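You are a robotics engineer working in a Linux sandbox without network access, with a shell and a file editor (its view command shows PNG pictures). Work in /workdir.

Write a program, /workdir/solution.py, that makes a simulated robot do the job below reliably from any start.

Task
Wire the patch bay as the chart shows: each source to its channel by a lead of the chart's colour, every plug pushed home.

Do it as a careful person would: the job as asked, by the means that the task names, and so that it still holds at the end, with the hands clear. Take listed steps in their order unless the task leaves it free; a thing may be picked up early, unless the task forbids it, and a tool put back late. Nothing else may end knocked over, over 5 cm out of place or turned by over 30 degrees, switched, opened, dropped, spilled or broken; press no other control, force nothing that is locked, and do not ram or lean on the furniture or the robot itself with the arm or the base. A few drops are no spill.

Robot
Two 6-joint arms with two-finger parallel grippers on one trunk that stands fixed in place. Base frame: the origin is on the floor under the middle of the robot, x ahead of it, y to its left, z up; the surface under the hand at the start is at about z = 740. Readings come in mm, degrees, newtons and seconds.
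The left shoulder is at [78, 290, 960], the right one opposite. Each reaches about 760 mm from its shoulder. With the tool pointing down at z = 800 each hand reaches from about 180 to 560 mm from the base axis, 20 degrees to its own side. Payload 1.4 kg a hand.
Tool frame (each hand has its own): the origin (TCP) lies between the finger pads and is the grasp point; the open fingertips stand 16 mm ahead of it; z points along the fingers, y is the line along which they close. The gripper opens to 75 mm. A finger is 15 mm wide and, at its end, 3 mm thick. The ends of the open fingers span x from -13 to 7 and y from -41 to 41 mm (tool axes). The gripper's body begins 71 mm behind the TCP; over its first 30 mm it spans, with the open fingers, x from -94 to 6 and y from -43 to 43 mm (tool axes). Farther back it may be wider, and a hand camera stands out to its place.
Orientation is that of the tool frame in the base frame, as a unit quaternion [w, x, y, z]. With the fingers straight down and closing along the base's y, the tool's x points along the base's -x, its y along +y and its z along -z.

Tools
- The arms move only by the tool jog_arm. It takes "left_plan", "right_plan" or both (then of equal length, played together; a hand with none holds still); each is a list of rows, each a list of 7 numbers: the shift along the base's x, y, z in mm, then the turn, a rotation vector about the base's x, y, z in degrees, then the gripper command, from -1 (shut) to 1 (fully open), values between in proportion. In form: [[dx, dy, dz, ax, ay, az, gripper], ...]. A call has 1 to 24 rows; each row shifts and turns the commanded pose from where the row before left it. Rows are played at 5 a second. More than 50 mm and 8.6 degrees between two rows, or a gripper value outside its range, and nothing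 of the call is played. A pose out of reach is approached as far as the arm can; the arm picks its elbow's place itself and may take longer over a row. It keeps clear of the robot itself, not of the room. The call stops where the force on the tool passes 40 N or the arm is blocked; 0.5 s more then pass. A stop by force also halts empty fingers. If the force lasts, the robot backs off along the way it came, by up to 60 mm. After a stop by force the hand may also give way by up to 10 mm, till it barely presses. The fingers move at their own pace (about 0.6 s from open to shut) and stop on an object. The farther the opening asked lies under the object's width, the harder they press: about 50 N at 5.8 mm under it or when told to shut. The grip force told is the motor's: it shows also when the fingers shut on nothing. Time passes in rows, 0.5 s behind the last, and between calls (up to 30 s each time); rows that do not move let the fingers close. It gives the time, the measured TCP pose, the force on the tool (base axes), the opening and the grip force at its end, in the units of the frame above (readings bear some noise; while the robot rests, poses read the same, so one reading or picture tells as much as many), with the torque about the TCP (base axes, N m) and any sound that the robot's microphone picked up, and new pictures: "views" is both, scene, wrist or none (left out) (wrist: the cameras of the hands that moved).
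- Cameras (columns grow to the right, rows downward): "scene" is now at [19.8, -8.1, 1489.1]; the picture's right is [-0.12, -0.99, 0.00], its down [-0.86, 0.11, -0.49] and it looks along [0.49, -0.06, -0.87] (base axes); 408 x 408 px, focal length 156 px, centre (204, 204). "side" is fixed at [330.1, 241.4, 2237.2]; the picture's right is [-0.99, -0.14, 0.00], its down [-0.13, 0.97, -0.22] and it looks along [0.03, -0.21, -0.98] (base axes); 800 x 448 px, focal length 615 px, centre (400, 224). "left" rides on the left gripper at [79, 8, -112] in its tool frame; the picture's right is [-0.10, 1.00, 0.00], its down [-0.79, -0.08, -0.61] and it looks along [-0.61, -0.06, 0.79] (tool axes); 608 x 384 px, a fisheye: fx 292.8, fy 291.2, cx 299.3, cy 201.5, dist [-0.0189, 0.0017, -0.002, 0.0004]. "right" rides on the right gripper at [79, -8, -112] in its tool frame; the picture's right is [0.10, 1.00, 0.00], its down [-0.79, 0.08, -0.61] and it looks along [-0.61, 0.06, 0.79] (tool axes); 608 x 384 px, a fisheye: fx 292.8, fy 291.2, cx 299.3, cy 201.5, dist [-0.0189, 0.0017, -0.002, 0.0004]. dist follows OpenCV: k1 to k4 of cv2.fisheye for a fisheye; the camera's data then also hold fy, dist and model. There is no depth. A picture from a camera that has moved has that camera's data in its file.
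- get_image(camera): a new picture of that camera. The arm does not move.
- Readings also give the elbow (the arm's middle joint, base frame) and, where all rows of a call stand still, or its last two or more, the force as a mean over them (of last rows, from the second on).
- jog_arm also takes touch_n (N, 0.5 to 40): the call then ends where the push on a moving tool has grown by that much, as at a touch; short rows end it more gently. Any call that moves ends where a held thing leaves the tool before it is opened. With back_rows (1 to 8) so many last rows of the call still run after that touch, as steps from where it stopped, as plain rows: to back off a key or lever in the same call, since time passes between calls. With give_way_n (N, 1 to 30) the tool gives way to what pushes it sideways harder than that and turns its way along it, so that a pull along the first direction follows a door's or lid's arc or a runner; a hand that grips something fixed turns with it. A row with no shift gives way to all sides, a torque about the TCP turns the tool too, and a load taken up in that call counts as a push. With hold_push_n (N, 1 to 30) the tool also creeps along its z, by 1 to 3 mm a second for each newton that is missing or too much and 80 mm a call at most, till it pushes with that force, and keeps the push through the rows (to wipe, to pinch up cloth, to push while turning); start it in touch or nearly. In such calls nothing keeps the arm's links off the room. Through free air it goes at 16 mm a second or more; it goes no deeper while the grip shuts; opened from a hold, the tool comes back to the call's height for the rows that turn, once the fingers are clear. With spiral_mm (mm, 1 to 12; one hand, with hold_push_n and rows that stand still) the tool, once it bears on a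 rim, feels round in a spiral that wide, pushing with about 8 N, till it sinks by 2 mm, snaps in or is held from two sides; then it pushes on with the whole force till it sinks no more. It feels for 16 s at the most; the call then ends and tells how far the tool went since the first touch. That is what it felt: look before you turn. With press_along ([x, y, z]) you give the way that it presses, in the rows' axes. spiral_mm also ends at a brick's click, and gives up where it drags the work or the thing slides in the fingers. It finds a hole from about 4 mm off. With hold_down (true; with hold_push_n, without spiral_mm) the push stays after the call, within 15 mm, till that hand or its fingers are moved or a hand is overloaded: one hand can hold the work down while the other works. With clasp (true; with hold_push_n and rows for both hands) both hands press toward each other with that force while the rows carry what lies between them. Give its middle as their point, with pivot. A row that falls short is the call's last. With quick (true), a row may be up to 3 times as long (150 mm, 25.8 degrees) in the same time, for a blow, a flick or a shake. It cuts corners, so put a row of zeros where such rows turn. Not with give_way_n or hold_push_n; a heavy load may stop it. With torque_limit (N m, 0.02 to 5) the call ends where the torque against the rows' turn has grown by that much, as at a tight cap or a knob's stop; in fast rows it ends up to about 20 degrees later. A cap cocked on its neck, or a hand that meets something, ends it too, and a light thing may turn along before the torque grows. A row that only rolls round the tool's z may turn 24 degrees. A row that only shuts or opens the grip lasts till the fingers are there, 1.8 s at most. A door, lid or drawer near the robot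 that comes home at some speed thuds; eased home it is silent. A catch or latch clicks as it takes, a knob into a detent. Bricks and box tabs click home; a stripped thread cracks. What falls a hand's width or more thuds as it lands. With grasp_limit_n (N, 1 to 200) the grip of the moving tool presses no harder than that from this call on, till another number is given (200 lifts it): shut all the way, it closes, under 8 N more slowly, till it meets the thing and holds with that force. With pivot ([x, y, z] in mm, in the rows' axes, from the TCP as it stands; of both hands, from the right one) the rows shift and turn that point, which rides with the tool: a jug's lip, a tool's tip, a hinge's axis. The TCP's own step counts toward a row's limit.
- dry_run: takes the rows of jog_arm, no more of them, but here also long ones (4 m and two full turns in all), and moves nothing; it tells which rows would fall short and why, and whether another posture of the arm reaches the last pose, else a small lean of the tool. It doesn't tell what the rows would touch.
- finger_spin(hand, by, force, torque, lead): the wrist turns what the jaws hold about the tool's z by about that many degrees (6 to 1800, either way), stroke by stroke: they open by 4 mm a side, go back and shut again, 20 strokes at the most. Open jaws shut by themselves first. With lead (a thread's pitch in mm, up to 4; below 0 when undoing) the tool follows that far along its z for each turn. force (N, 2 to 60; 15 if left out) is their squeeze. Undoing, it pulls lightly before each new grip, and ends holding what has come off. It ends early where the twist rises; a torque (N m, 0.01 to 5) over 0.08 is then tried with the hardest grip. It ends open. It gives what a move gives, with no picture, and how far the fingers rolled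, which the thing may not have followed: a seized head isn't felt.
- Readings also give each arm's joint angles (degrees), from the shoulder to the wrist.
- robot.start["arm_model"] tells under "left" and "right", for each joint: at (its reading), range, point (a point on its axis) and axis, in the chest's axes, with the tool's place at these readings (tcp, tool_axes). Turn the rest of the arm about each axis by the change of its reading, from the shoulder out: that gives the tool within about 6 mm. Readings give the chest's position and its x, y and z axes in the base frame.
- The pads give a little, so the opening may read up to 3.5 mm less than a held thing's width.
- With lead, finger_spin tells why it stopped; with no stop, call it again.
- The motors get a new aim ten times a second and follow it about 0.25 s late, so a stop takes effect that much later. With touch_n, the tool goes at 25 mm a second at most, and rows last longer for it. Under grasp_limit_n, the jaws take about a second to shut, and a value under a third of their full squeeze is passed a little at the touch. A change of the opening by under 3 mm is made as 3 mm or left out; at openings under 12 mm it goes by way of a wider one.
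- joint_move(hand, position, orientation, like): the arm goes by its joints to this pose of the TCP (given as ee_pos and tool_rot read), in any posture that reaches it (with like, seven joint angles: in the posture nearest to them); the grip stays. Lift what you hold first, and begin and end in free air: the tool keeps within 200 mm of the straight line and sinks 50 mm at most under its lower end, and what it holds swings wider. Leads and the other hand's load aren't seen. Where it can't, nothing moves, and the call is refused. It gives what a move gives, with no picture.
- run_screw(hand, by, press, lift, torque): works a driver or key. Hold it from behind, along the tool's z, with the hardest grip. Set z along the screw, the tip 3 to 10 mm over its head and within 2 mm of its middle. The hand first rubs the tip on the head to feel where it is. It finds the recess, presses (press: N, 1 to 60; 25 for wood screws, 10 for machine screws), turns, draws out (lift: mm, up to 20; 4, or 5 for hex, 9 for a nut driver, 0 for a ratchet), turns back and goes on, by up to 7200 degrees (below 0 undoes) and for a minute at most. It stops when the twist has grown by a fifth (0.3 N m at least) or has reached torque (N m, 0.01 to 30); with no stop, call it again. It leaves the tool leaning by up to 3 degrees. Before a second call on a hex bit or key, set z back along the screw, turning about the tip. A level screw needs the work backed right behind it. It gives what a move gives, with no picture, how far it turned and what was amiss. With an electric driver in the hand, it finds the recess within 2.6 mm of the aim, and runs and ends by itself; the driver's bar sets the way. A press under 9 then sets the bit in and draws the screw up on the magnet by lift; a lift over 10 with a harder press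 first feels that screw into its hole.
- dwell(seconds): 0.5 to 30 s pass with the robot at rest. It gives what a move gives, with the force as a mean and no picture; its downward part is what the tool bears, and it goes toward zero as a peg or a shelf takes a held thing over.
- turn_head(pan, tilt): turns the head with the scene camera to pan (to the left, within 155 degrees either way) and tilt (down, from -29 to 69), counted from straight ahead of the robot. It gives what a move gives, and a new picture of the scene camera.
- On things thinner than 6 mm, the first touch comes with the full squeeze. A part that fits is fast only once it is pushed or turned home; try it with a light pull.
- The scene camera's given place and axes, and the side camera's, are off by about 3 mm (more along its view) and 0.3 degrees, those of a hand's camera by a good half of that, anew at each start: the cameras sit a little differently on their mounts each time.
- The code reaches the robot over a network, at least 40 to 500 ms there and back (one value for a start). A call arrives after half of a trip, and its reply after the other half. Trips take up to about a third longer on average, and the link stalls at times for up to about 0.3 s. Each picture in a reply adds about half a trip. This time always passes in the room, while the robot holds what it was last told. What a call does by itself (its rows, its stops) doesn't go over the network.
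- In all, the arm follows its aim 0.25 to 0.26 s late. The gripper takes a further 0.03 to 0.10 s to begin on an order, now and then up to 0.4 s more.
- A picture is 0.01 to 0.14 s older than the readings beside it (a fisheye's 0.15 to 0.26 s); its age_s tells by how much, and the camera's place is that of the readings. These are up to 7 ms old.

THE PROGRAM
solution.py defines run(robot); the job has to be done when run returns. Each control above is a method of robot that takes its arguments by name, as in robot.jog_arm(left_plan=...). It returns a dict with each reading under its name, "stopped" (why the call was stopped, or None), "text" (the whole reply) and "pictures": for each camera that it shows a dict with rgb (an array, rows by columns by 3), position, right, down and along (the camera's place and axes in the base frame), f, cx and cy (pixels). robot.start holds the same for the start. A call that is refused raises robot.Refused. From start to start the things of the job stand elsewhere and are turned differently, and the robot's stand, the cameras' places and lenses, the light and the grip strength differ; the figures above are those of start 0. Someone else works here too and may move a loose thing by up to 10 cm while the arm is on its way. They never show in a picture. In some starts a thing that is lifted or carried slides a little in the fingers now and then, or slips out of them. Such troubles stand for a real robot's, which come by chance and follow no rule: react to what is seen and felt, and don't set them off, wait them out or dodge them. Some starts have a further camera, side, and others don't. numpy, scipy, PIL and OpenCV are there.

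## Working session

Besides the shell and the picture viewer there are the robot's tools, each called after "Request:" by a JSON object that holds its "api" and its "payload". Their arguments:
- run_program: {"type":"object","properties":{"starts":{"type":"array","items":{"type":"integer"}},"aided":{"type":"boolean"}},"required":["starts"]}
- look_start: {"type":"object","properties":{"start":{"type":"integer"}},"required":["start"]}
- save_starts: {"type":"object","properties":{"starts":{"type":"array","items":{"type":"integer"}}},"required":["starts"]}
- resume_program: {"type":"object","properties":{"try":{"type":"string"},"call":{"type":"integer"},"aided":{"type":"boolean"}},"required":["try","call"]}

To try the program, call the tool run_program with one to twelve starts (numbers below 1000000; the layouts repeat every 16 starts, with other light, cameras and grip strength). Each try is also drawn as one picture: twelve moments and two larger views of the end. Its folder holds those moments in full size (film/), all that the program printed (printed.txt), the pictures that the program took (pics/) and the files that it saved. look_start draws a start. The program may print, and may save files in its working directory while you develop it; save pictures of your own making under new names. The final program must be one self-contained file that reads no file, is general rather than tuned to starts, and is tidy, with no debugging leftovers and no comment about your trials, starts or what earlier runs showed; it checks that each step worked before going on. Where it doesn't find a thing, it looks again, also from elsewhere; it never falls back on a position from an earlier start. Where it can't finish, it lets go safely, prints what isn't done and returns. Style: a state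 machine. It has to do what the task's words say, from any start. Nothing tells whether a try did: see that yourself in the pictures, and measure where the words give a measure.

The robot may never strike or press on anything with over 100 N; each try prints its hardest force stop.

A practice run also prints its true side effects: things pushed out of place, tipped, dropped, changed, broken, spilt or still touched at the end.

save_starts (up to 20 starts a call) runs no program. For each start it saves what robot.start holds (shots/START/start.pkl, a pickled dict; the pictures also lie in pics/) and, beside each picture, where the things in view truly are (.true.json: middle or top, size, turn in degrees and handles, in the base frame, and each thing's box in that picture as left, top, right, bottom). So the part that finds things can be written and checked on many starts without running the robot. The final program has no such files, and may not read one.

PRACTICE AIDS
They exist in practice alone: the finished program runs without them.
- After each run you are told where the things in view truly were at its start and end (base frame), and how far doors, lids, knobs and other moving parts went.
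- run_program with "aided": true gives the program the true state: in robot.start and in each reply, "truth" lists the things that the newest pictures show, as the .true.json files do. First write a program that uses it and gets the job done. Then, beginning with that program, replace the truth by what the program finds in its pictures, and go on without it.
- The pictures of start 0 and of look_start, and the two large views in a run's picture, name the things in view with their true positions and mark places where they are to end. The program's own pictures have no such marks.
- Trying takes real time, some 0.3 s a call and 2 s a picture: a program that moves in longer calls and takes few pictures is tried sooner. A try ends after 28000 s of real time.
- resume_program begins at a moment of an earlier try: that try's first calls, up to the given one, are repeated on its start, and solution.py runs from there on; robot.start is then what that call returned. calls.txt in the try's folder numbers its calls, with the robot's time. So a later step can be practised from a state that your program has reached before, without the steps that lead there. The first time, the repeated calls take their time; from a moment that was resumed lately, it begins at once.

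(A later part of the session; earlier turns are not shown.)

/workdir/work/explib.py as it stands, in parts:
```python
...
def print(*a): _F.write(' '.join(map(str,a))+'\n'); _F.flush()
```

Request:
{"api": "run_program", "payload": {"starts": [321,164,166,168,170,173,0,3,7,11,174,175], "aided": true}}

```text
start 321: the program ran to its end; ended at 746 s after 262 calls; force stops 1, the hardest at 40 N; side effects: none; picture: runs/024_start321/film.png
truly, at the start (base frame, mm): red patch lead middle [426.0, 184.0, 743.0]; red patch plug middle [405.0, 87.0, 747.0], turned 150.0 degrees; red patch plug middle [366.0, 94.0, 747.0], turned -6.0 degrees; red patch lead middle [319.0, -396.0, 743.0]; red patch plug middle [284.0, -295.0, 747.0], turned 157.0 degrees; red patch plug middle [249.0, -315.0, 747.0], turned 135.0 degrees; red patch lead middle [571.0, -467.0, 743.0]; red patch plug middle [617.0, -370.0, 747.0], turned 112.0 degrees; red patch plug middle [578.0, -360.0, 747.0], turned 90.0 degrees; blue patch lead middle [303.0, 188.0, 743.0]; blue patch plug middle [282.0, 83.0, 747.0], turned -10.0 degrees; blue patch plug middle [245.0, 98.0, 747.0], turned 100.0 degrees; blue patch lead middle [503.0, -485.0, 743.0]; blue patch plug middle [499.0, -378.0, 747.0], turned 35.0 degrees; blue patch plug middle [460.0, -387.0, 747.0], turned 90.0 degrees; blue patch lead middle [395.0, -260.0, 743.0]
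truly, at the end (base frame, mm): red patch lead middle [426.0, 184.0, 743.0]; red patch plug middle [405.0, 87.0, 747.0], turned 150.0 degrees; red patch plug middle [366.0, 94.0, 747.0], turned -6.0 degrees; red patch lead middle [312.0, -399.0, 743.0]; red patch plug middle [283.0, -295.0, 747.0], turned 34.0 degrees; red patch plug middle [249.0, -314.0, 747.0], turned 30.0 degrees; red patch lead middle [571.0, -467.0, 743.0]; red patch plug middle [617.0, -370.0, 747.0], turned 112.0 degrees; red patch plug middle [578.0, -360.0, 747.0], turned 90.0 degrees; blue patch lead middle [303.0, 188.0, 743.0]; blue patch plug middle [282.0, 83.0, 747.0], turned -10.0 degrees; blue patch plug middle [245.0, 98.0, 747.0], turned 100.0 degrees; blue patch lead middle [503.0, -485.0, 743.0]; blue patch plug middle [499.0, -378.0, 747.0], turned 35.0 degrees; blue patch plug middle [460.0, -387.0, 747.0], turned 90.0 degrees; blue patch lead middle [363.0, -185.0, 770.0]
75 SHOVE: the left arm: stopped in row 14 (right hand): the held thing left the tool; the commanded pose is now the measured one
262 Not done: source 1 lacks its red plug; channel 2 lacks its red plug; source 2 lacks its red plug; channel 4 lacks its red plug; source 3 lacks its red plug; channel 1 lacks its red plug; source 4 lack

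start 164: the program ran to its end; ended at 682 s after 253 calls; force stops 1, the hardest at 43 N; side effects: none; picture: runs/024_start164/film.png
truly, at the start (base frame, mm): red patch lead middle [423.0, 119.0, 743.0]; red patch plug middle [427.0, 13.0, 747.0], turned 67.0 degrees; red patch plug middle [387.0, 19.0, 747.0], turned 137.0 degrees; red patch lead middle [302.0, -432.0, 743.0]; red patch plug middle [322.0, -327.0, 747.0], turned 119.0 degrees; red patch plug middle [282.0, -327.0, 747.0], turned 145.0 degrees; red patch lead middle [574.0, -537.0, 743.0]; red patch plug middle [628.0, -444.0, 747.0], turned 105.0 degrees; red patch plug middle [590.0, -430.0, 747.0], turned 112.0 degrees; blue patch lead middle [320.0, 231.0, 743.0]; blue patch plug middle [360.0, 132.0, 747.0], turned 23.0 degrees; blue patch plug middle [321.0, 124.0, 747.0], turned 133.0 degrees; blue patch lead middle [518.0, -530.0, 743.0]; blue patch plug middle [546.0, -427.0, 747.0], turned 10.0 degrees; blue patch plug middle [506.0, -424.0, 747.0], turned 108.0 degrees; blue patch lead middle [407.0, -241.0, 743.0]
truly, at the end (base frame, mm): red patch lead middle [390.0, -51.0, 779.0]; red patch plug middle [492.0, -8.0, 810.0], turned -92.0 degrees; red patch plug middle [492.0, -96.0, 774.0], turned 90.0 degrees; red patch lead middle [302.0, -432.0, 743.0]; red patch plug middle [322.0, -327.0, 747.0], turned 119.0 degrees; red patch plug middle [282.0, -327.0, 747.0], turned 145.0 degrees; red patch lead middle [574.0, -537.0, 743.0]; red patch plug middle [628.0, -444.0, 747.0], turned 105.0 degrees; red patch plug middle [590.0, -430.0, 747.0], turned 112.0 degrees; blue patch lead middle [320.0, 231.0, 743.0]; blue patch plug middle [360.0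, 132.0, 747.0], turned 23.0 degrees; blue patch plug middle [321.0, 124.0, 747.0], turned 133.0 degrees; blue patch lead middle [518.0, -530.0, 743.0]; blue patch plug middle [546.0, -427.0, 747.0], turned 10.0 degrees; blue patch plug middle [506.0, -424.0, 747.0], turned 108.0 degrees; blue patch lead middle [391.0, -99.0, 776.0]
128 SHOVE: the left arm: stopped in row 9 (right hand): the held thing left the tool; the commanded pose is now the measured one
182 SHOVE: the left arm: stopped in row 10 (left hand): the force on the tool passed its limit at 43 N (the readings are from after the stop); the commanded pose is now the measured one
240 SHOVE: the left arm: stopped in row 5 (right hand): the held thing left the tool; the commanded pose is now the measured one
253 Not done: source 1 lacks its red plug; channel 2 lacks its red plug; source 3 lacks its red plug; channel 1 lacks its red plug; source 4 lacks its blue plug; channel 6 lacks its blue plug; source 6 la

start 166: the program ran to its end; ended at 668 s after 239 calls; force stops 0; side effects: none; picture: runs/024_start166/film.png
truly, at the start (base frame, mm): red patch lead middle [575.0, 193.0, 743.0]; red patch plug middle [595.0, 88.0, 747.0], turned 130.0 degrees; red patch plug middle [555.0, 88.0, 747.0], turned 128.0 degrees; red patch lead middle [440.0, -463.0, 743.0]; red patch plug middle [433.0, -354.0, 747.0], turned 34.0 degrees; red patch plug middle [395.0, -368.0, 747.0], turned -175.0 degrees; red patch lead middle [634.0, -578.0, 745.0]; red patch plug middle [704.0, -497.0, 747.0], turned 148.0 degrees; red patch plug middle [684.0, -486.0, 747.0], turned 142.0 degrees; blue patch lead middle [381.0, 142.0, 743.0]; blue patch plug middle [412.0, 40.0, 747.0], turned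 18.0 degrees; blue patch plug middle [372.0, 35.0, 747.0], turned 128.0 degrees; blue patch lead middle [578.0, -607.0, 745.0]; blue patch plug middle [593.0, -505.0, 747.0], turned 5.0 degrees; blue patch plug middle [559.0, -499.0, 747.0], turned 1.0 degrees; blue patch lead middle [457.0, -175.0, 743.0]
truly, at the end (base frame, mm): red patch lead middle [575.0, 193.0, 743.0]; red patch plug middle [595.0, 88.0, 747.0], turned 130.0 degrees; red patch plug middle [555.0, 88.0, 747.0], turned 128.0 degrees; red patch lead middle [440.0, -463.0, 743.0]; red patch plug middle [433.0, -354.0, 747.0], turned 34.0 degrees; red patch plug middle [395.0, -368.0, 747.0], turned -175.0 degrees; red patch lead middle [634.0, -578.0, 745.0]; red patch plug middle [704.0, -497.0, 747.0], turned 148.0 degrees; red patch plug middle [684.0, -486.0, 747.0], turned 142.0 degrees; blue patch lead middle [381.0, 142.0, 743.0]; blue patch plug middle [412.0, 40.0, 747.0], turned 18.0 degrees; blue patch plug middle [372.0, 35.0, 747.0], turned 128.0 degrees; blue patch lead middle [578.0, -607.0, 745.0]; blue patch plug middle [593.0, -505.0, 747.0], turned 5.0 degrees; blue patch plug middle [559.0, -499.0, 747.0], turned 1.0 degrees; blue patch lead middle [409.0, -203.0, 779.0]
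239 Not done: source 1 lacks its red plug; channel 2 lacks its red plug; source 2 lacks its red plug; channel 4 lacks its red plug; source 3 lacks its red plug; channel 1 lacks its red plug; source 5 lack

start 168: the program ran to its end; ended at 684 s after 247 calls; force stops 0; side effects: none; picture: runs/024_start168/film.png
truly, at the start (base frame, mm): red patch lead middle [482.0, 315.0, 743.0]; red patch plug middle [495.0, 209.0, 747.0], turned 116.0 degrees; red patch plug middle [455.0, 212.0, 747.0], turned 132.0 degrees; red patch lead middle [272.0, -364.0, 743.0]; red patch plug middle [329.0, -274.0, 747.0], turned 98.0 degrees; red patch plug middle [292.0, -259.0, 747.0], turned 124.0 degrees; red patch lead middle [560.0, -495.0, 743.0]; red patch plug middle [614.0, -403.0, 747.0], turned 100.0 degrees; red patch plug middle [576.0, -389.0, 747.0], turned 126.0 degrees; blue patch lead middle [271.0, 193.0, 743.0]; blue patch plug middle [307.0, 92.0, 747.0], turned 21.0 degrees; blue patch plug middle [267.0, 86.0, 747.0], turned 130.0 degrees; blue patch lead middle [477.0, -487.0, 743.0]; blue patch plug middle [505.0, -384.0, 747.0], turned 11.0 degrees; blue patch plug middle [465.0, -381.0, 747.0], turned 104.0 degrees; blue patch lead middle [371.0, -68.0, 743.0]
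truly, at the end (base frame, mm): red patch lead middle [482.0, 315.0, 743.0]; red patch plug middle [495.0, 209.0, 747.0], turned 116.0 degrees; red patch plug middle [455.0, 212.0, 747.0], turned 132.0 degrees; red patch lead middle [272.0, -364.0, 743.0]; red patch plug middle [329.0, -274.0, 747.0], turned 98.0 degrees; red patch plug middle [292.0, -259.0, 747.0], turned 124.0 degrees; red patch lead middle [560.0, -495.0, 743.0]; red patch plug middle [614.0, -403.0, 747.0], turned 100.0 degrees; red patch plug middle [576.0, -389.0, 747.0], turned 126.0 degrees; blue patch lead middle [271.0, 194.0, 743.0]; blue patch plug middle [304.0, 93.0, 747.0], turned 18.0 degrees; blue patch plug middle [267.0, 86.0, 747.0], turned 89.0 degrees; blue patch lead middle [477.0, -487.0, 743.0]; blue patch plug middle [505.0, -384.0, 747.0], turned 11.0 degrees; blue patch plug middle [465.0, -381.0, 747.0], turned 104.0 degrees; blue patch lead middle [341.0, -87.0, 775.0]
214 SEAT: the left arm: the arm would meet the other arm
234 SHOVE: the right arm: the arm would meet the other arm
247 Not done: source 1 lacks its red plug; channel 2 lacks its red plug; source 2 lacks its red plug; channel 4 lacks its red plug; source 3 lacks its red plug; channel 1 lacks its red plug; source 5 lack

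start 170: the program ran to its end; ended at 741 s after 241 calls; force stops 0; side effects: none; picture: runs/024_start170/film.png
truly, at the start (base frame, mm): red patch lead middle [524.0, 401.0, 747.0]; red patch plug middle [567.0, 307.0, 747.0], turned -151.0 degrees; red patch plug middle [528.0, 300.0, 748.0], turned -162.0 degrees; red patch lead middle [445.0, -248.0, 743.0]; red patch plug middle [453.0, -141.0, 747.0], turned 126.0 degrees; red patch plug middle [413.0, -145.0, 747.0], turned 132.0 degrees; red patch lead middle [663.0, -417.0, 743.0]; red patch plug middle [677.0, -309.0, 747.0], turned 23.0 degrees; red patch plug middle [645.0, -313.0, 747.0], turned 7.0 degrees; blue patch lead middle [379.0, 346.0, 745.0]; blue patch plug middle [384.0, 240.0, 747.0], turned 174.0 degrees; blue patch plug middle [353.0, 242.0, 747.0], turned 175.0 degrees; blue patch lead middle [575.0, -373.0, 743.0]; blue patch plug middle [595.0, -268.0, 747.0], turned 12.0 degrees; blue patch plug middle [555.0, -268.0, 747.0], turned 110.0 degrees; blue patch lead middle [399.0, -20.0, 743.0]
truly, at the end (base frame, mm): red patch lead middle [524.0, 401.0, 747.0]; red patch plug middle [567.0, 307.0, 747.0], turned -151.0 degrees; red patch plug middle [528.0, 300.0, 748.0], turned -162.0 degrees; red patch lead middle [399.0, 77.0, 781.0]; red patch plug middle [489.0, 134.0, 810.0], turned 95.0 degrees; red patch plug middle [498.0, 46.0, 774.0], turned 95.0 degrees; red patch lead middle [663.0, -417.0, 743.0]; red patch plug middle [677.0, -309.0, 747.0], turned 23.0 degrees; red patch plug middle [645.0, -313.0, 747.0], turned 7.0 degrees; blue patch lead middle [379.0, 346.0, 745.0]; blue patch plug middle [384.0, 240.0, 747.0], turned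 174.0 degrees; blue patch plug middle [353.0, 242.0, 747.0], turned 175.0 degrees; blue patch lead middle [575.0, -373.0, 743.0]; blue patch plug middle [595.0, -268.0, 747.0], turned 12.0 degrees; blue patch plug middle [555.0, -268.0, 747.0], turned 110.0 degrees; blue patch lead middle [408.0, 16.0, 769.0]
209 SEAT: the right arm: the arm would meet the other arm
228 SHOVE: the left arm: the arm would meet the other arm
241 Not done: source 1 lacks its red plug; channel 2 lacks its red plug; source 3 lacks its red plug; channel 1 lacks its red plug; source 5 lacks its blue plug; channel 3 lacks its blue plug; source 6 la

start 173: the program ran to its end; ended at 687 s after 259 calls; force stops 2, the hardest at 46 N; side effects: none; picture: runs/024_start173/film.png
truly, at the start (base frame, mm): red patch lead middle [540.0, 349.0, 743.0]; red patch plug middle [544.0, 243.0, 747.0], turned 111.0 degrees; red patch plug middle [504.0, 249.0, 747.0], turned 127.0 degrees; red patch lead middle [375.0, -298.0, 743.0]; red patch plug middle [372.0, -190.0, 747.0], turned 93.0 degrees; red patch plug middle [334.0, -199.0, 747.0], turned -171.0 degrees; red patch lead middle [667.0, -450.0, 743.0]; red patch plug middle [694.0, -346.0, 747.0], turned 115.0 degrees; red patch plug middle [654.0, -344.0, 747.0], turned 141.0 degrees; blue patch lead middle [315.0, 367.0, 744.0]; blue patch plug middle [333.0, 261.0, 747.0], turned -85.0 degrees; blue patch plug middle [292.0, 262.0, 747.0], turned 146.0 degrees; blue patch lead middle [560.0, -457.0, 743.0]; blue patch plug middle [569.0, -350.0, 747.0], turned 21.0 degrees; blue patch plug middle [529.0, -354.0, 747.0], turned 115.0 degrees; blue patch lead middle [308.0, -139.0, 743.0]
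truly, at the end (base frame, mm): red patch lead middle [540.0, 349.0, 743.0]; red patch plug middle [544.0, 243.0, 747.0], turned 111.0 degrees; red patch plug middle [504.0, 249.0, 747.0], turned 127.0 degrees; red patch lead middle [375.0, -298.0, 743.0]; red patch plug middle [372.0, -190.0, 747.0], turned 93.0 degrees; red patch plug middle [334.0, -199.0, 747.0], turned -170.0 degrees; red patch lead middle [667.0, -450.0, 743.0]; red patch plug middle [694.0, -346.0, 747.0], turned 115.0 degrees; red patch plug middle [654.0, -344.0, 747.0], turned 141.0 degrees; blue patch lead middle [369.0, 187.0, 743.0]; blue patch plug middle [261.0, 177.0, 747.0], turned -69.0 degrees; blue patch plug middle [270.0, 234.0, 747.0], turned 62.0 degrees; blue patch lead middle [560.0, -457.0, 743.0]; blue patch plug middle [569.0, -350.0, 747.0], turned 21.0 degrees; blue patch plug middle [529.0, -354.0, 747.0], turned 115.0 degrees; blue patch lead middle [352.0, -1.0, 768.0]
176 SHOVE: the left arm: stopped in row 10 (left hand): the force on the tool passed its limit at 46 N (the readings are from after the stop); the commanded pose is now the measured one
246 SHOVE: the left arm: stopped in row 10 (left hand): the force on the tool passed its limit at 45 N (the readings are from after the stop); the commanded pose is now the measured one
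259 Not done: source 1 lacks its red plug; channel 2 lacks its red plug; source 2 lacks its red plug; channel 4 lacks its red plug; source 3 lacks its red plug; channel 1 lacks its red plug; source 4 lack

start 0: the program ran to its end; ended at 712 s after 260 calls; force stops 0; side effects: none; picture: runs/024_start0/film.png
truly, at the start (base frame, mm): red patch lead middle [504.0, 341.0, 743.0]; red patch plug middle [540.0, 241.0, 747.0], turned 129.0 degrees; red patch plug middle [501.0, 234.0, 747.0], turned 145.0 degrees; red patch lead middle [337.0, -376.0, 743.0]; red patch plug middle [333.0, -269.0, 747.0], turned 132.0 degrees; red patch plug middle [294.0, -278.0, 747.0], turned 159.0 degrees; red patch lead middle [636.0, -510.0, 743.0]; red patch plug middle [659.0, -406.0, 747.0], turned 117.0 degrees; red patch plug middle [620.0, -404.0, 747.0], turned 144.0 degrees; blue patch lead middle [337.0, 304.0, 743.0]; blue patch plug middle [335.0, 197.0, 747.0], turned 0.0 degrees; blue patch plug middle [296.0, 205.0, 747.0], turned 110.0 degrees; blue patch lead middle [541.0, -471.0, 743.0]; blue patch plug middle [562.0, -367.0, 747.0], turned 15.0 degrees; blue patch plug middle [522.0, -366.0, 747.0], turned 108.0 degrees; blue patch lead middle [392.0, -82.0, 743.0]
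truly, at the end (base frame, mm): red patch lead middle [504.0, 341.0, 743.0]; red patch plug middle [540.0, 241.0, 747.0], turned 129.0 degrees; red patch plug middle [501.0, 234.0, 747.0], turned 145.0 degrees; red patch lead middle [337.0, -376.0, 743.0]; red patch plug middle [333.0, -269.0, 747.0], turned 132.0 degrees; red patch plug middle [294.0, -278.0, 747.0], turned 159.0 degrees; red patch lead middle [636.0, -510.0, 743.0]; red patch plug middle [659.0, -406.0, 747.0], turned 117.0 degrees; red patch plug middle [620.0, -404.0, 747.0], turned 144.0 degrees; blue patch lead middle [337.0, 304.0, 743.0]; blue patch plug middle [335.0, 197.0, 747.0], turned 0.0 degrees; blue patch plug middle [296.0, 205.0, 747.0], turned 110.0 degrees; blue patch lead middle [541.0, -471.0, 743.0]; blue patch plug middle [562.0, -367.0, 747.0], turned 15.0 degrees; blue patch plug middle [522.0, -366.0, 747.0], turned 108.0 degrees; blue patch lead middle [388.0, -88.0, 775.0]
182 SHOVE: the right arm: stopped in row 5 (left hand): the held thing left the tool; the commanded pose is now the measured one
241 SHOVE: the left arm: stopped in row 5 (right hand): the held thing left the tool; the commanded pose is now the measured one
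246 RECOVER: the left arm: stopped in row 3 (right hand): the held thing left the tool; the commanded pose is now the measured one
260 Not done: source 1 lacks its red plug; channel 2 lacks its red plug; source 2 lacks its red plug; channel 4 lacks its red plug; source 3 lacks its red plug; channel 1 lacks its red plug; source 5 lack

start 3: the program ran to its end; ended at 638 s after 237 calls; force stops 1, the hardest at 44 N; side effects: none; picture: runs/024_start3/film.png
truly, at the start (base frame, mm): red patch lead middle [514.0, 350.0, 743.0]; red patch plug middle [540.0, 247.0, 747.0], turned 50.0 degrees; red patch plug middle [500.0, 244.0, 747.0], turned 168.0 degrees; red patch lead middle [329.0, -291.0, 743.0]; red patch plug middle [369.0, -191.0, 747.0], turned 108.0 degrees; red patch plug middle [330.0, -184.0, 747.0], turned 135.0 degrees; red patch lead middle [625.0, -451.0, 743.0]; red patch plug middle [667.0, -352.0, 747.0], turned 106.0 degrees; red patch plug middle [628.0, -344.0, 747.0], turned 133.0 degrees; blue patch lead middle [385.0, 324.0, 743.0]; blue patch plug middle [382.0, 218.0, 747.0], turned -7.0 degrees; blue patch plug middle [343.0, 224.0, 747.0], turned 155.0 degrees; blue patch lead middle [542.0, -421.0, 743.0]; blue patch plug middle [553.0, -315.0, 747.0], turned 20.0 degrees; blue patch plug middle [514.0, -318.0, 747.0], turned 113.0 degrees; blue patch lead middle [334.0, -35.0, 743.0]
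truly, at the end (base frame, mm): red patch lead middle [514.0, 350.0, 743.0]; red patch plug middle [540.0, 247.0, 747.0], turned 50.0 degrees; red patch plug middle [500.0, 244.0, 747.0], turned 168.0 degrees; red patch lead middle [385.0, 45.0, 783.0]; red patch plug middle [480.0, 93.0, 810.0], turned 91.0 degrees; red patch plug middle [481.0, 5.0, 774.0], turned 91.0 degrees; red patch lead middle [625.0, -451.0, 743.0]; red patch plug middle [667.0, -352.0, 747.0], turned 106.0 degrees; red patch plug middle [628.0, -344.0, 747.0], turned 133.0 degrees; blue patch lead middle [385.0, 324.0, 743.0]; blue patch plug middle [382.0, 218.0, 747.0], turned -7.0 degrees; blue patch plug middle [343.0, 224.0, 747.0], turned 155.0 degrees; blue patch lead middle [542.0, -421.0, 743.0]; blue patch plug middle [553.0, -315.0, 747.0], turned 20.0 degrees; blue patch plug middle [514.0, -318.0, 747.0], turned 113.0 degrees; blue patch lead middle [389.0, -20.0, 767.0]
69 SHOVE: the right arm: stopped in row 10 (right hand): the held thing left the tool; the commanded pose is now the measured one
169 SHOVE: the right arm: stopped in row 11 (right hand): the force on the tool passed its limit at 44 N (the readings are from after the stop); the commanded pose is now the measured one
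223 SHOVE: the left arm: stopped in row 16 (left hand): the held thing left the tool; the commanded pose is now the measured one
237 Not done: source 1 lacks its red plug; channel 2 lacks its red plug; source 3 lacks its red plug; channel 1 lacks its red plug; source 5 lacks its blue plug; channel 3 lacks its blue plug; source 6 la

start 7: the program ran to its end; ended at 703 s after 257 calls; force stops 1, the hardest at 40 N; side effects: none; picture: runs/024_start7/film.png
truly, at the start (base frame, mm): red patch lead middle [544.0, 391.0, 744.0]; red patch plug middle [551.0, 282.0, 747.0], turned 53.0 degrees; red patch plug middle [518.0, 291.0, 747.0], turned -122.0 degrees; red patch lead middle [339.0, -335.0, 743.0]; red patch plug middle [374.0, -233.0, 747.0], turned 111.0 degrees; red patch plug middle [334.0, -227.0, 747.0], turned 137.0 degrees; red patch lead middle [673.0, -410.0, 743.0]; red patch plug middle [639.0, -308.0, 747.0], turned 148.0 degrees; red patch plug middle [604.0, -328.0, 747.0], turned 174.0 degrees; blue patch lead middle [268.0, 282.0, 743.0]; blue patch plug middle [333.0, 196.0, 747.0], turned -156.0 degrees; blue patch plug middle [297.0, 179.0, 747.0], turned -156.0 degrees; blue patch lead middle [535.0, -459.0, 743.0]; blue patch plug middle [554.0, -354.0, 747.0], turned 16.0 degrees; blue patch plug middle [514.0, -355.0, 747.0], turned 109.0 degrees; blue patch lead middle [347.0, -53.0, 743.0]
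truly, at the end (base frame, mm): red patch lead middle [544.0, 391.0, 744.0]; red patch plug middle [551.0, 282.0, 747.0], turned 53.0 degrees; red patch plug middle [518.0, 291.0, 747.0], turned -122.0 degrees; red patch lead middle [377.0, 65.0, 780.0]; red patch plug middle [475.0, 95.0, 810.0], turned 84.0 degrees; red patch plug middle [466.0, 8.0, 774.0], turned -96.0 degrees; red patch lead middle [673.0, -410.0, 743.0]; red patch plug middle [639.0, -308.0, 747.0], turned 148.0 degrees; red patch plug middle [604.0, -328.0, 747.0], turned 174.0 degrees; blue patch lead middle [268.0, 282.0, 743.0]; blue patch plug middle [333.0, 196.0, 747.0], turned -156.0 degrees; blue patch plug middle [297.0, 179.0, 747.0], turned -156.0 degrees; blue patch lead middle [535.0, -459.0, 743.0]; blue patch plug middle [554.0, -354.0, 747.0], turned 16.0 degrees; blue patch plug middle [514.0, -355.0, 747.0], turned 109.0 degrees; blue patch lead middle [366.0, 14.0, 775.0]
170 SHOVE: the right arm: stopped in row 15 (right hand): the held thing left the tool; the commanded pose is now the measured one
226 SHOVE: the left arm: stopped in row 8 (left hand): the force on the tool passed its limit at 40 N (the readings are from after the stop); the commanded pose is now the measured one
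257 Not done: source 1 lacks its red plug; channel 2 lacks its red plug; source 3 lacks its red plug; channel 1 lacks its red plug; source 4 lacks its blue plug; channel 6 lacks its blue plug; source 6 la

start 11: the program ran to its end; ended at 748 s after 271 calls; force stops 0; side effects: none; picture: runs/024_start11/film.png
truly, at the start (base frame, mm): red patch lead middle [541.0, 205.0, 743.0]; red patch plug middle [551.0, 99.0, 747.0], turned 115.0 degrees; red patch plug middle [511.0, 102.0, 747.0], turned 131.0 degrees; red patch lead middle [293.0, -464.0, 743.0]; red patch plug middle [354.0, -376.0, 747.0], turned 95.0 degrees; red patch plug middle [317.0, -360.0, 747.0], turned 121.0 degrees; red patch lead middle [681.0, -596.0, 743.0]; red patch plug middle [686.0, -489.0, 747.0], turned 127.0 degrees; red patch plug middle [647.0, -494.0, 747.0], turned 154.0 degrees; blue patch lead middle [382.0, 93.0, 747.0]; blue patch plug middle [384.0, -15.0, 747.0], turned 169.0 degrees; blue patch plug middle [345.0, -8.0, 747.0], turned 169.0 degrees; blue patch lead middle [549.0, -599.0, 743.0]; blue patch plug middle [566.0, -493.0, 747.0], turned 17.0 degrees; blue patch plug middle [526.0, -494.0, 747.0], turned 111.0 degrees; blue patch lead middle [395.0, -231.0, 743.0]
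truly, at the end (base frame, mm): red patch lead middle [539.0, 205.0, 743.0]; red patch plug middle [551.0, 99.0, 747.0], turned 140.0 degrees; red patch plug middle [511.0, 102.0, 747.0], turned 161.0 degrees; red patch lead middle [293.0, -464.0, 743.0]; red patch plug middle [354.0, -376.0, 747.0], turned 95.0 degrees; red patch plug middle [317.0, -360.0, 747.0], turned 121.0 degrees; red patch lead middle [681.0, -596.0, 743.0]; red patch plug middle [686.0, -489.0, 747.0], turned 127.0 degrees; red patch plug middle [647.0, -494.0, 747.0], turned 154.0 degrees; blue patch lead middle [382.0, 93.0, 747.0]; blue patch plug middle [384.0, -15.0, 747.0], turned 169.0 degrees; blue patch plug middle [345.0, -8.0, 747.0], turned 169.0 degrees; blue patch lead middle [549.0, -599.0, 743.0]; blue patch plug middle [566.0, -493.0, 747.0], turned 17.0 degrees; blue patch plug middle [526.0, -494.0, 747.0], turned 111.0 degrees; blue patch lead middle [348.0, -268.0, 775.0]
128 CHECK: the bay's front doesn't show
257 SHOVE: the right arm: stopped in row 9 (right hand): the held thing left the tool; the commanded pose is now the measured one
271 Not done: source 1 lacks its red plug; channel 2 lacks its red plug; source 2 lacks its red plug; channel 4 lacks its red plug; source 3 lacks its red plug; channel 1 lacks its red plug; source 4 lack

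start 174: the program ran to its end; ended at 705 s after 248 calls; force stops 0; side effects: none; picture: runs/024_start174/film.png
truly, at the start (base frame, mm): red patch lead middle [521.0, 255.0, 743.0]; red patch plug middle [537.0, 150.0, 747.0], turned 117.0 degrees; red patch plug middle [497.0, 151.0, 747.0], turned 134.0 degrees; red patch lead middle [356.0, -462.0, 743.0]; red patch plug middle [358.0, -355.0, 747.0], turned 133.0 degrees; red patch plug middle [319.0, -362.0, 747.0], turned 141.0 degrees; red patch lead middle [670.0, -539.0, 743.0]; red patch plug middle [654.0, -433.0, 747.0], turned 138.0 degrees; red patch plug middle [617.0, -446.0, 747.0], turned 165.0 degrees; blue patch lead middle [281.0, 154.0, 743.0]; blue patch plug middle [342.0, 66.0, 747.0], turned 36.0 degrees; blue patch plug middle [306.0, 50.0, 747.0], turned 172.0 degrees; blue patch lead middle [508.0, -577.0, 745.0]; blue patch plug middle [555.0, -487.0, 747.0], turned 160.0 degrees; blue patch plug middle [526.0, -468.0, 747.0], turned -15.0 degrees; blue patch lead middle [400.0, -312.0, 743.0]
truly, at the end (base frame, mm): red patch lead middle [521.0, 255.0, 743.0]; red patch plug middle [537.0, 150.0, 747.0], turned 117.0 degrees; red patch plug middle [497.0, 151.0, 747.0], turned 134.0 degrees; red patch lead middle [356.0, -462.0, 743.0]; red patch plug middle [358.0, -355.0, 747.0], turned 133.0 degrees; red patch plug middle [319.0, -362.0, 747.0], turned 141.0 degrees; red patch lead middle [670.0, -539.0, 743.0]; red patch plug middle [654.0, -433.0, 747.0], turned 138.0 degrees; red patch plug middle [617.0, -446.0, 747.0], turned 165.0 degrees; blue patch lead middle [279.0, 153.0, 743.0]; blue patch plug middle [342.0, 66.0, 747.0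], turned -166.0 degrees; blue patch plug middle [306.0, 50.0, 747.0], turned -164.0 degrees; blue patch lead middle [508.0, -577.0, 745.0]; blue patch plug middle [555.0, -487.0, 747.0], turned 160.0 degrees; blue patch plug middle [526.0, -468.0, 747.0], turned -15.0 degrees; blue patch lead middle [423.0, -246.0, 771.0]
120 SHOVE: the right arm: stopped in row 11 (right hand): the arm was blocked (hand on something outside); the commanded pose is now the measured one
248 Not done: source 1 lacks its red plug; channel 2 lacks its red plug; source 2 lacks its red plug; channel 4 lacks its red plug; source 3 lacks its red plug; channel 1 lacks its red plug; source 4 lack

start 175: the program ran to its end; ended at 755 s after 274 calls; force stops 0; side effects: none; picture: runs/024_start175/film.png
truly, at the start (base frame, mm): red patch lead middle [403.0, 229.0, 743.0]; red patch plug middle [449.0, 132.0, 747.0], turned 135.0 degrees; red patch plug middle [410.0, 122.0, 747.0], turned 150.0 degrees; red patch lead middle [325.0, -327.0, 743.0]; red patch plug middle [355.0, -224.0, 747.0], turned 114.0 degrees; red patch plug middle [315.0, -221.0, 747.0], turned 140.0 degrees; red patch lead middle [673.0, -441.0, 743.0]; red patch plug middle [714.0, -342.0, 747.0], turned 107.0 degrees; red patch plug middle [675.0, -334.0, 747.0], turned 134.0 degrees; blue patch lead middle [328.0, 347.0, 743.0]; blue patch plug middle [360.0, 245.0, 747.0], turned 19.0 degrees; blue patch plug middle [321.0, 240.0, 747.0], turned 129.0 degrees; blue patch lead middle [515.0, -455.0, 743.0]; blue patch plug middle [538.0, -350.0, 747.0], turned 14.0 degrees; blue patch plug middle [498.0, -349.0, 747.0], turned 107.0 degrees; blue patch lead middle [409.0, -93.0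, 743.0]
truly, at the end (base frame, mm): red patch lead middle [403.0, 228.0, 743.0]; red patch plug middle [449.0, 132.0, 747.0], turned 24.0 degrees; red patch plug middle [410.0, 122.0, 747.0], turned 166.0 degrees; red patch lead middle [325.0, -327.0, 743.0]; red patch plug middle [355.0, -224.0, 747.0], turned 114.0 degrees; red patch plug middle [315.0, -221.0, 747.0], turned 140.0 degrees; red patch lead middle [673.0, -441.0, 743.0]; red patch plug middle [714.0, -342.0, 747.0], turned 107.0 degrees; red patch plug middle [675.0, -334.0, 747.0], turned 134.0 degrees; blue patch lead middle [328.0, 347.0, 743.0]; blue patch plug middle [360.0, 245.0, 747.0], turned 19.0 degrees; blue patch plug middle [321.0, 240.0, 747.0], turned 129.0 degrees; blue patch lead middle [515.0, -455.0, 743.0]; blue patch plug middle [538.0, -350.0, 747.0], turned 14.0 degrees; blue patch plug middle [498.0, -349.0, 747.0], turned 107.0 degrees; blue patch lead middle [383.0, -41.0, 771.0]
274 Not done: source 1 lacks its red plug; channel 2 lacks its red plug; source 2 lacks its red plug; channel 4 lacks its red plug; source 3 lacks its red plug; channel 1 lacks its red plug; source 5 lack
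```

```bash
cd /workdir && cat > work/t73.py <<'E'
import re,glob,sys
for f in sorted(glob.glob('runs/%s_*/out.txt'%sys.argv[1])):
    print(f[5:-8]); line=''; st=None
    for l in open(f):
        m=re.match(r'\[(\d+) (\d+)s\] +(\S+) ?(.*)',l)
        if not m: continue
        c,t,k,r=m.groups()
        if k=='STATE': st=r
        if k=='MOVE':
            if line: print(line)
            line='  %s %s'%(c,r.split()[0])
        if k=='TIP' and st=='seat_state': line+=' t%.0f'%float(re.findall(r'\[(.*?)\]',r)[0].split()[0])
        if k=='DEPTH' and st=='check_state': line+=' D'+r.split()[1][:4]
        if k=='SHOVED':
            v=re.findall(r'\[(.*?)\]',r)
            if r.startswith('5 '): line+=' @%s'%c
            line+=' (%.0f,%.0f,%.0f)'%tuple(map(float,v[0].split())) if v else ' ?'
        if k=='PRINT' and 'Not done' not in r: line+=' !'+('left' if 'left the tool' in r else 'F' if 'force' in r else 'meet' if 'meet' in r else r[:30])
    print(line)
E
python3 work/t73.py 024
```

```text
024_start0
  23 U4r+0 t22 D20.1 D20.0 @66 (28,-0,2) (30,1,1) (40,0,2) (40,0,1) (41,1,1) D30.5
  80 L6l+0 t24 D20.3 D20.9 @119 (26,1,-3) (30,1,-2) (37,2,-3) (36,2,-3) (36,2,-3) D29.9
  130 L5l+0 t24 D22.3 D21.9 @171 (28,2,-2) (37,2,-2) (36,2,-2) (36,2,-3) (36,2,-3) !left D30.5
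  191 U7r-47 t23 D22.3 D21.3 @234 (29,1,-1) (33,-2,-2) (41,-2,-2) (41,-2,-2) (41,-2,-2) !left !left D30.7
024_start11
  24 L8r-22 t21 D18.4 D18.3 @66 (25,1,1) (72,11,34) (72,9,28) (72,5,28) (72,-4,28) D30.5 D30.7
  81 U6r+0 t20 D17.3 D17.9 @117 (25,0,3) (118,7,99) ? ? ? !CHECK: the bay's front doesn't D31.1
  133 U7l-47 t17 D13.1 D12.3 @181 (22,4,4) (74,28,17) (74,23,9) (74,13,12) (74,12,12) D19.8 D19.1 t27 t37 t39 D31.0 D30.5
  216 L5r-47 t20 D21.0 D20.3 @254 (27,0,0) (31,0,-1) (39,1,-1) !left D30.4
024_start164
  23 L3r+0 t22 D20.3 D19.9 @67 (26,-1,2) (38,-1,2) (39,-1,1) (39,-1,1) (39,-1,1) D29.7
  82 U5r+0 t22 D19.5 D20.3 @119 (27,-1,2) (38,-2,2) (39,-2,2) (39,-2,1) (39,-2,1) !left D31.0
  136 L4l-47 t23 D19.6 D18.4 @178 (26,1,2) (30,-2,-2) (40,-2,-1) !F D30.1
  191 U2r+47 t21 D19.3 D19.0 @233 (27,-2,1) (32,0,-2) (40,1,-3) (40,2,-3) (40,2,-3) !left D30.4
024_start166
  23 U7l-47 t22 D21.1 D21.3 @64 (28,3,3) (30,2,4) (40,3,4) (40,3,3) (40,2,3) D32.0 D31.7
  80 L5r+0 t19 D16.9 D18.0 @117 (26,1,3) (28,0,2) (33,-0,4) (38,-0,4) (39,-0,3) D29.1 D29.9
  129 L6r-47 t25 D21.1 D20.2 @169 (27,2,2) (38,3,3) (38,2,2) (39,2,2) (39,2,1) D31.3 D30.7
  184 U4r+47 t21 D20.5 D21.0 @222 (28,-2,1) (33,2,-1) (39,2,-2) (39,2,-2) (39,2,-2) D29.3 D31.1
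024_start168
  23 L6r+0 t21 D17.7 D17.7 @77 (22,1,3) (24,1,3) (34,1,4) (35,2,3) (36,2,3) D29.9
  92 U4r+0 t22 D20.1 D20.1 @129 (25,2,1) (36,1,0) (36,1,-0) (36,1,-0) (36,1,-0) D30.2
  140 L5l+0 t24 D19.9 D20.1 @182 (27,0,0) (30,1,-0) (39,1,-0) (39,1,-1) (39,1,-1) D29.6
  196 U7r-47 !meet D13.0 @232 (18,0,-2) (32,0,-1) !meet D31.1
024_start170
  26 L6r+0 t21 D19.2 D19.0 @70 (24,0,2) (27,-0,1) (37,-1,1) (37,-1,1) (37,-0,1) D29.4
  84 U4r+0 t20 D19.2 D19.1 @121 (24,0,1) (27,-0,0) (37,-1,1) (37,-1,1) (37,-1,1) D30.1
  132 L4r+47 t18 D19.0 D18.7 @173 (25,-0,1) (28,2,-2) (37,2,-1) (38,2,-2) (38,2,-3) D29.7 D30.4
  188 U2l+47 !meet D13.4 @226 (21,-0,1) (31,-0,-0) !meet D30.6
024_start173
  22 L3r+0 t22 D19.6 D19.1 @64 (24,1,-0) (27,1,-3) (37,1,-2) (37,1,-2) (37,0,-3) D30.3
  78 U5l+0 t25 D21.0 D21.0 @122 (30,2,4) (34,1,5) (42,1,4) (42,1,4) (42,1,3) D30.8
  133 L5l-47 t23 D21.1 D19.6 @173 (29,3,3) (31,3,0) !F D20.5 t30 t36 D31.5 D30.5
  203 U7l-47 t26 D22.0 D20.9 @244 (30,3,2) (41,3,1) !F D31.2
024_start174
  23 L8r+0 t22 D20.3 D20.2 @65 (27,1,3) (38,0,3) (38,0,2) (38,0,1) (38,0,1) D29.7
  79 U6r+0 t22 D19.1 D19.3 @117 (26,1,4) (38,-0,4) (38,0,4) !SHOVE: the right arm: stopped  D30.2
  128 L7r+47 t23 D20.7 D20.6 @177 (27,-2,2) (38,-2,2) (38,-1,1) (38,-1,0) (38,-1,-0) D29.7 D30.5
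  192 U9r+47 t22 D19.5 D20.6 @231 (27,-2,2) (38,-2,3) (38,-2,3) (37,-3,4) (37,-4,5) D29.6 D30.8
024_start175
  23 U4r+0 t24 D23.0 D23.7 @65 (30,-0,-0) (39,-1,-1) (39,-1,-1) (39,-1,-1) (39,-1,-2) D31.2
  79 L6l+0 t23 D19.8 D19.9 @127 (25,-0,1) (28,-0,0) (38,-1,0) (38,-1,-0) (38,-1,-1) D30.2
  138 L5l+0 t27 D24.5 D24.7 @190 (30,-1,1) (38,-1,-0) (38,-1,-1) (38,-1,-1) (37,-1,-2) D29.9
  204 U7r+47 t19 D20.7 D21.4 @257 (28,-1,0) (39,-1,-0) (39,0,-1) (39,1,-1) (39,1,-2) D29.0 D31.1
024_start3
  23 L6r+0 t23 D20.2 D19.9 @66 (25,-0,2) (33,-1,0) !left D30.6
  79 U4r+0 t23 D19.9 D19.8 @116 (26,-1,-0) (29,-1,-2) (39,-1,-1) (39,-1,-1) (38,-2,-2) D30.4
  127 L4r+47 t21 D18.4 D18.2 @165 (25,-1,0) (28,-0,-2) (39,-0,-2) !F D30.3
  178 U2l+47 t22 D20.2 D19.5 @221 (28,-2,2) (37,-1,0) !left D30.6
024_start321
  23 L8r+0 t19 D16.1 D16.4 @64 (24,-1,4) (37,-1,6) (38,-1,5) (38,-1,4) (38,-1,4) !left D30.4
  84 U6r+0 t20 D18.5 D18.8 @122 (25,-2,3) (37,-1,4) (37,-1,3) (38,-1,4) (38,-2,-5) D32.2
  136 L7r+47 t20 D19.9 D19.5 @190 (26,-2,1) (32,-1,-1) (39,-1,-1) (39,-0,-1) (39,-0,-1) D29.9 D30.3
  206 U9r+47 t25 D24.2 D23.9 @245 (30,-3,1) (38,-3,1) (38,-3,1) (37,-4,2) (37,-4,2) D30.1 D30.9
024_start7
  23 L3r+0 t24 D21.0 D20.8 @64 (27,1,0) (38,0,-2) (38,0,-2) (38,0,-2) (38,-0,-2) D30.1
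  78 U5l+0 t22 D20.9 D21.0 @116 (30,-4,3) (32,-3,1) (42,-3,2) (42,-3,1) (42,-3,0) D30.4
  127 L4r+0 t22 D20.7 D20.6 @167 (26,-0,1) (38,-0,-1) !left D30.1
  181 U2l+47 t21 D21.4 D19.9 @222 (31,-6,2) (74,-21,26) (75,-23,5) (76,-20,-3) !F D26.9 t33 t34 D31.8 D31.5
```

```bash
cd /workdir && cat work/t60.py; awk -F'[[ ]' '$2>=112 && $2<=120' runs/024_start11/out.txt | cut -c1-230;  awk -F'[[ ]' '$2>=114 && $2<=124' runs/024_start0/out.txt | cut -c1-230; timeout 200 python3 work/t60.py 024 0.8 11:117 11:118 11:119 0:119 0:120 0:125
```

```text
exec(open('/workdir/work/dbg.py').read())
ims=[]
for a in sys.argv[3:]:
    s,c=a.split(':'); run=s if '_' in s else sys.argv[1]+'_start'+s
    for r in load(run,{int(c)}):
        if r['kind']=='call' and r['view'] is not None: ims.append(upright_pic(r['view'],'%s %s %s'%(a,r['hand'][0],r['who'][-2:][0]),float(sys.argv[2])))
sheet(ims,3)
[112 325s]   r shove/shove/reach_for/settle [ 384.5 -234.2  814.5] [-2.6 41.1 -0. ] lag [-0.4  0.6  0.7 -0.9  0.7 -0.8] F [-0.3, 0.6, 2.4] w 23.9   
[113 327s]   r shove_state/shove/shove/grip [ 387.6 -228.8  816.6] [-1.7 42.3  1. ] lag [-0.7  0.6  0.4  0.1  1.5 -0.7] F [-0.94, 1.24, 2.87] w 7.8   
[114 332s]   l shove/hold_bay/move/follow [ 505.  -113.5  895.2] [-71.   40.1   0.1] lag [ 0.3  1.3 -0.7  0.6  0.4  0.3] F [-7.7, 7.6, -1.7] w 0.0   
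[115 334s]   l shove/hold_bay/move/follow [ 504.1 -113.7  853.8] [-72.1  41.3  -1.6] lag [-0.2  1.6  1.1 -1.2  0.5 -0.8] F [2.5, -1.1, 4.9] w 0.0   
[116 335s]   l shove/hold_bay/press/press [ 504.2 -113.7  846.2] [-72.3  40.9  -1.2] lag [-0.4  9.   5.4 12.4  5.  -0.4] F [-3.3, 2.1, 20.3] w 0.0   
[117 337s]   r shove/shove/press/press [ 391.7 -228.3  815.8] [-1.5 42.2  1.1] lag [-0.8  0.1 -2.2 -4.   0.8 -0.8] F [-9.4, 0.0, -0.1] w 8.3 PIC  
[117 337s] SHOVED 5 [25.3  0.2  2.6] dir [3.6 2. ]
[118 341s]   r shove/shove/press/press [ 486.8 -224.9  901.4] [-3.  64.8  5.9] lag [ 0.2 -0.4  0.6 -0.6  0.9 -0.3] F [1.67, 0.06, 0.43] w 7.6 PIC  
[118 341s] SHOVED 16 [118.4   6.6  99.2] dir [-3.6 40.4]
[119 346s]   r shove/shove/press/press [ 548.  -237.  1010.5] [-4.3 86.5 11.1] lag [ 0.1  0.5  0.8 -0.9 -0.  -0.3] F [0.85, -0.47, 2.32] w 7.6 PIC  
[119 346s] SHOVED ?
[120 350s]   r shove/shove/press/press [ 574.  -251.8 1063.3] [-4.4 95.8 10.7] lag [ 0.   0.8  0.6 -0.8  0.   0.2] F [0.35, -0.1, 2.42] w 7.6 PIC  
[120 350s] SHOVED ?
[114 338s]   l shove/shove/reach_for/settle [ 403.1 -132.4  777.1] [-1.8 41.4  0.7] lag [-0.5  1.4  0.1 -0.3 -0.9  0.8] F [-1.6, 1.1, 2.1] w 24.3   
[115 339s]   l shove_state/shove/shove/grip [ 404.3 -128.7  776.3] [-1.5 41.2  1.1] lag [-0.2  1.5 -0.1 -0.5 -0.9  0.9] F [-0.81, 0.65, 1.94] w 8.9   
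[116 344s]   r shove/hold_bay/move/follow [ 518.9 -249.2  896.1] [87.4 25.  -1.3] lag [ 0.4  1.5 -2.   0.1  0.8  1. ] F [-8.0, 0.1, -0.7] w 0.0   
[117 346s]   r shove/hold_bay/move/follow [ 514.9 -251.6  856.1] [86.3 25.3  0. ] lag [-0.3  1.7  0.5 -1.2 -0.5  0.4] F [-0.9, -0.3, 2.4] w 0.0   
[118 348s]   r shove/hold_bay/press/press [ 513.1 -249.4  845.6] [84.1 26.   1.6] lag [ 0.2  8.7  4.8  0.9  5.  -0.6] F [-1.2, 0.4, 26.4] w 0.0   
[119 350s]   l shove/shove/press/press [ 409.9 -130.2  777.3] [ 0.1 40.6 -1.1] lag [-1.5  1.4 -2.4 -2.2  2.2 -0.3] F [-9.1, 7.3, 0.8] w 8.9 PIC  
[119 350s] SHOVED 5 [25.5  1.4 -2.9] dir [ 2.9 -1.4]
[120 355s]   l shove/shove/press/press [ 418.5 -124.4  778.2] [-1.9 39.6  1.3] lag [ -4.5  -0.2  -1.7 -12.4  10.5   0.6] F [-13.65, -1.07, 1.29] w 9.2 PIC  
[120 355s] SHOVED 16 [30.1  1.2 -2.2] dir [ 1.1 -3.9]
[121 359s]   l shove/shove/press/press [ 427.4 -122.   778. ] [-2.2 38.9  2.3] lag [ -6.4  -1.3  -1.8 -17.5  13.9   0.5] F [-18.39, -5.32, 3.8] w 9.2 PIC  
[121 359s] SHOVED 22 [36.6  1.6 -2.9] dir [ 0.1 -5.4]
[122 364s]   l shove/shove/press/press [ 429.3 -121.9  778.7] [-0.5 37.1  2.3] lag [ -8.   -1.9  -1.1 -23.6  16.8  -0.4] F [-23.45, -6.98, 5.4] w 9.2 PIC  
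[122 364s] SHOVED 26 [36.4  2.  -3.2] dir [-0.6 -9. ]
[123 368s]   l shove/shove/press/press [ 429.6 -121.7  779.6] [-0.8 35.2  3.3] lag [ -8.2  -2.2  -0.9 -24.3  17.7  -0.4] F [-22.64, -5.65, 2.35] w 9.2 PIC  
[123 368s] SHOVED 28 [36.3  2.1 -3.2] dir [ -0.8 -12.4]
[124 370s]   l shove/shove/let_go_bay/relax [ 422.5 -131.6  778.8] [-4.2 34.7  3.1] lag [-0.9 -0.1 -0.2  0.3  1.4  0.3] F [-0.6, -3.7, 1.2] w 9.2   
```

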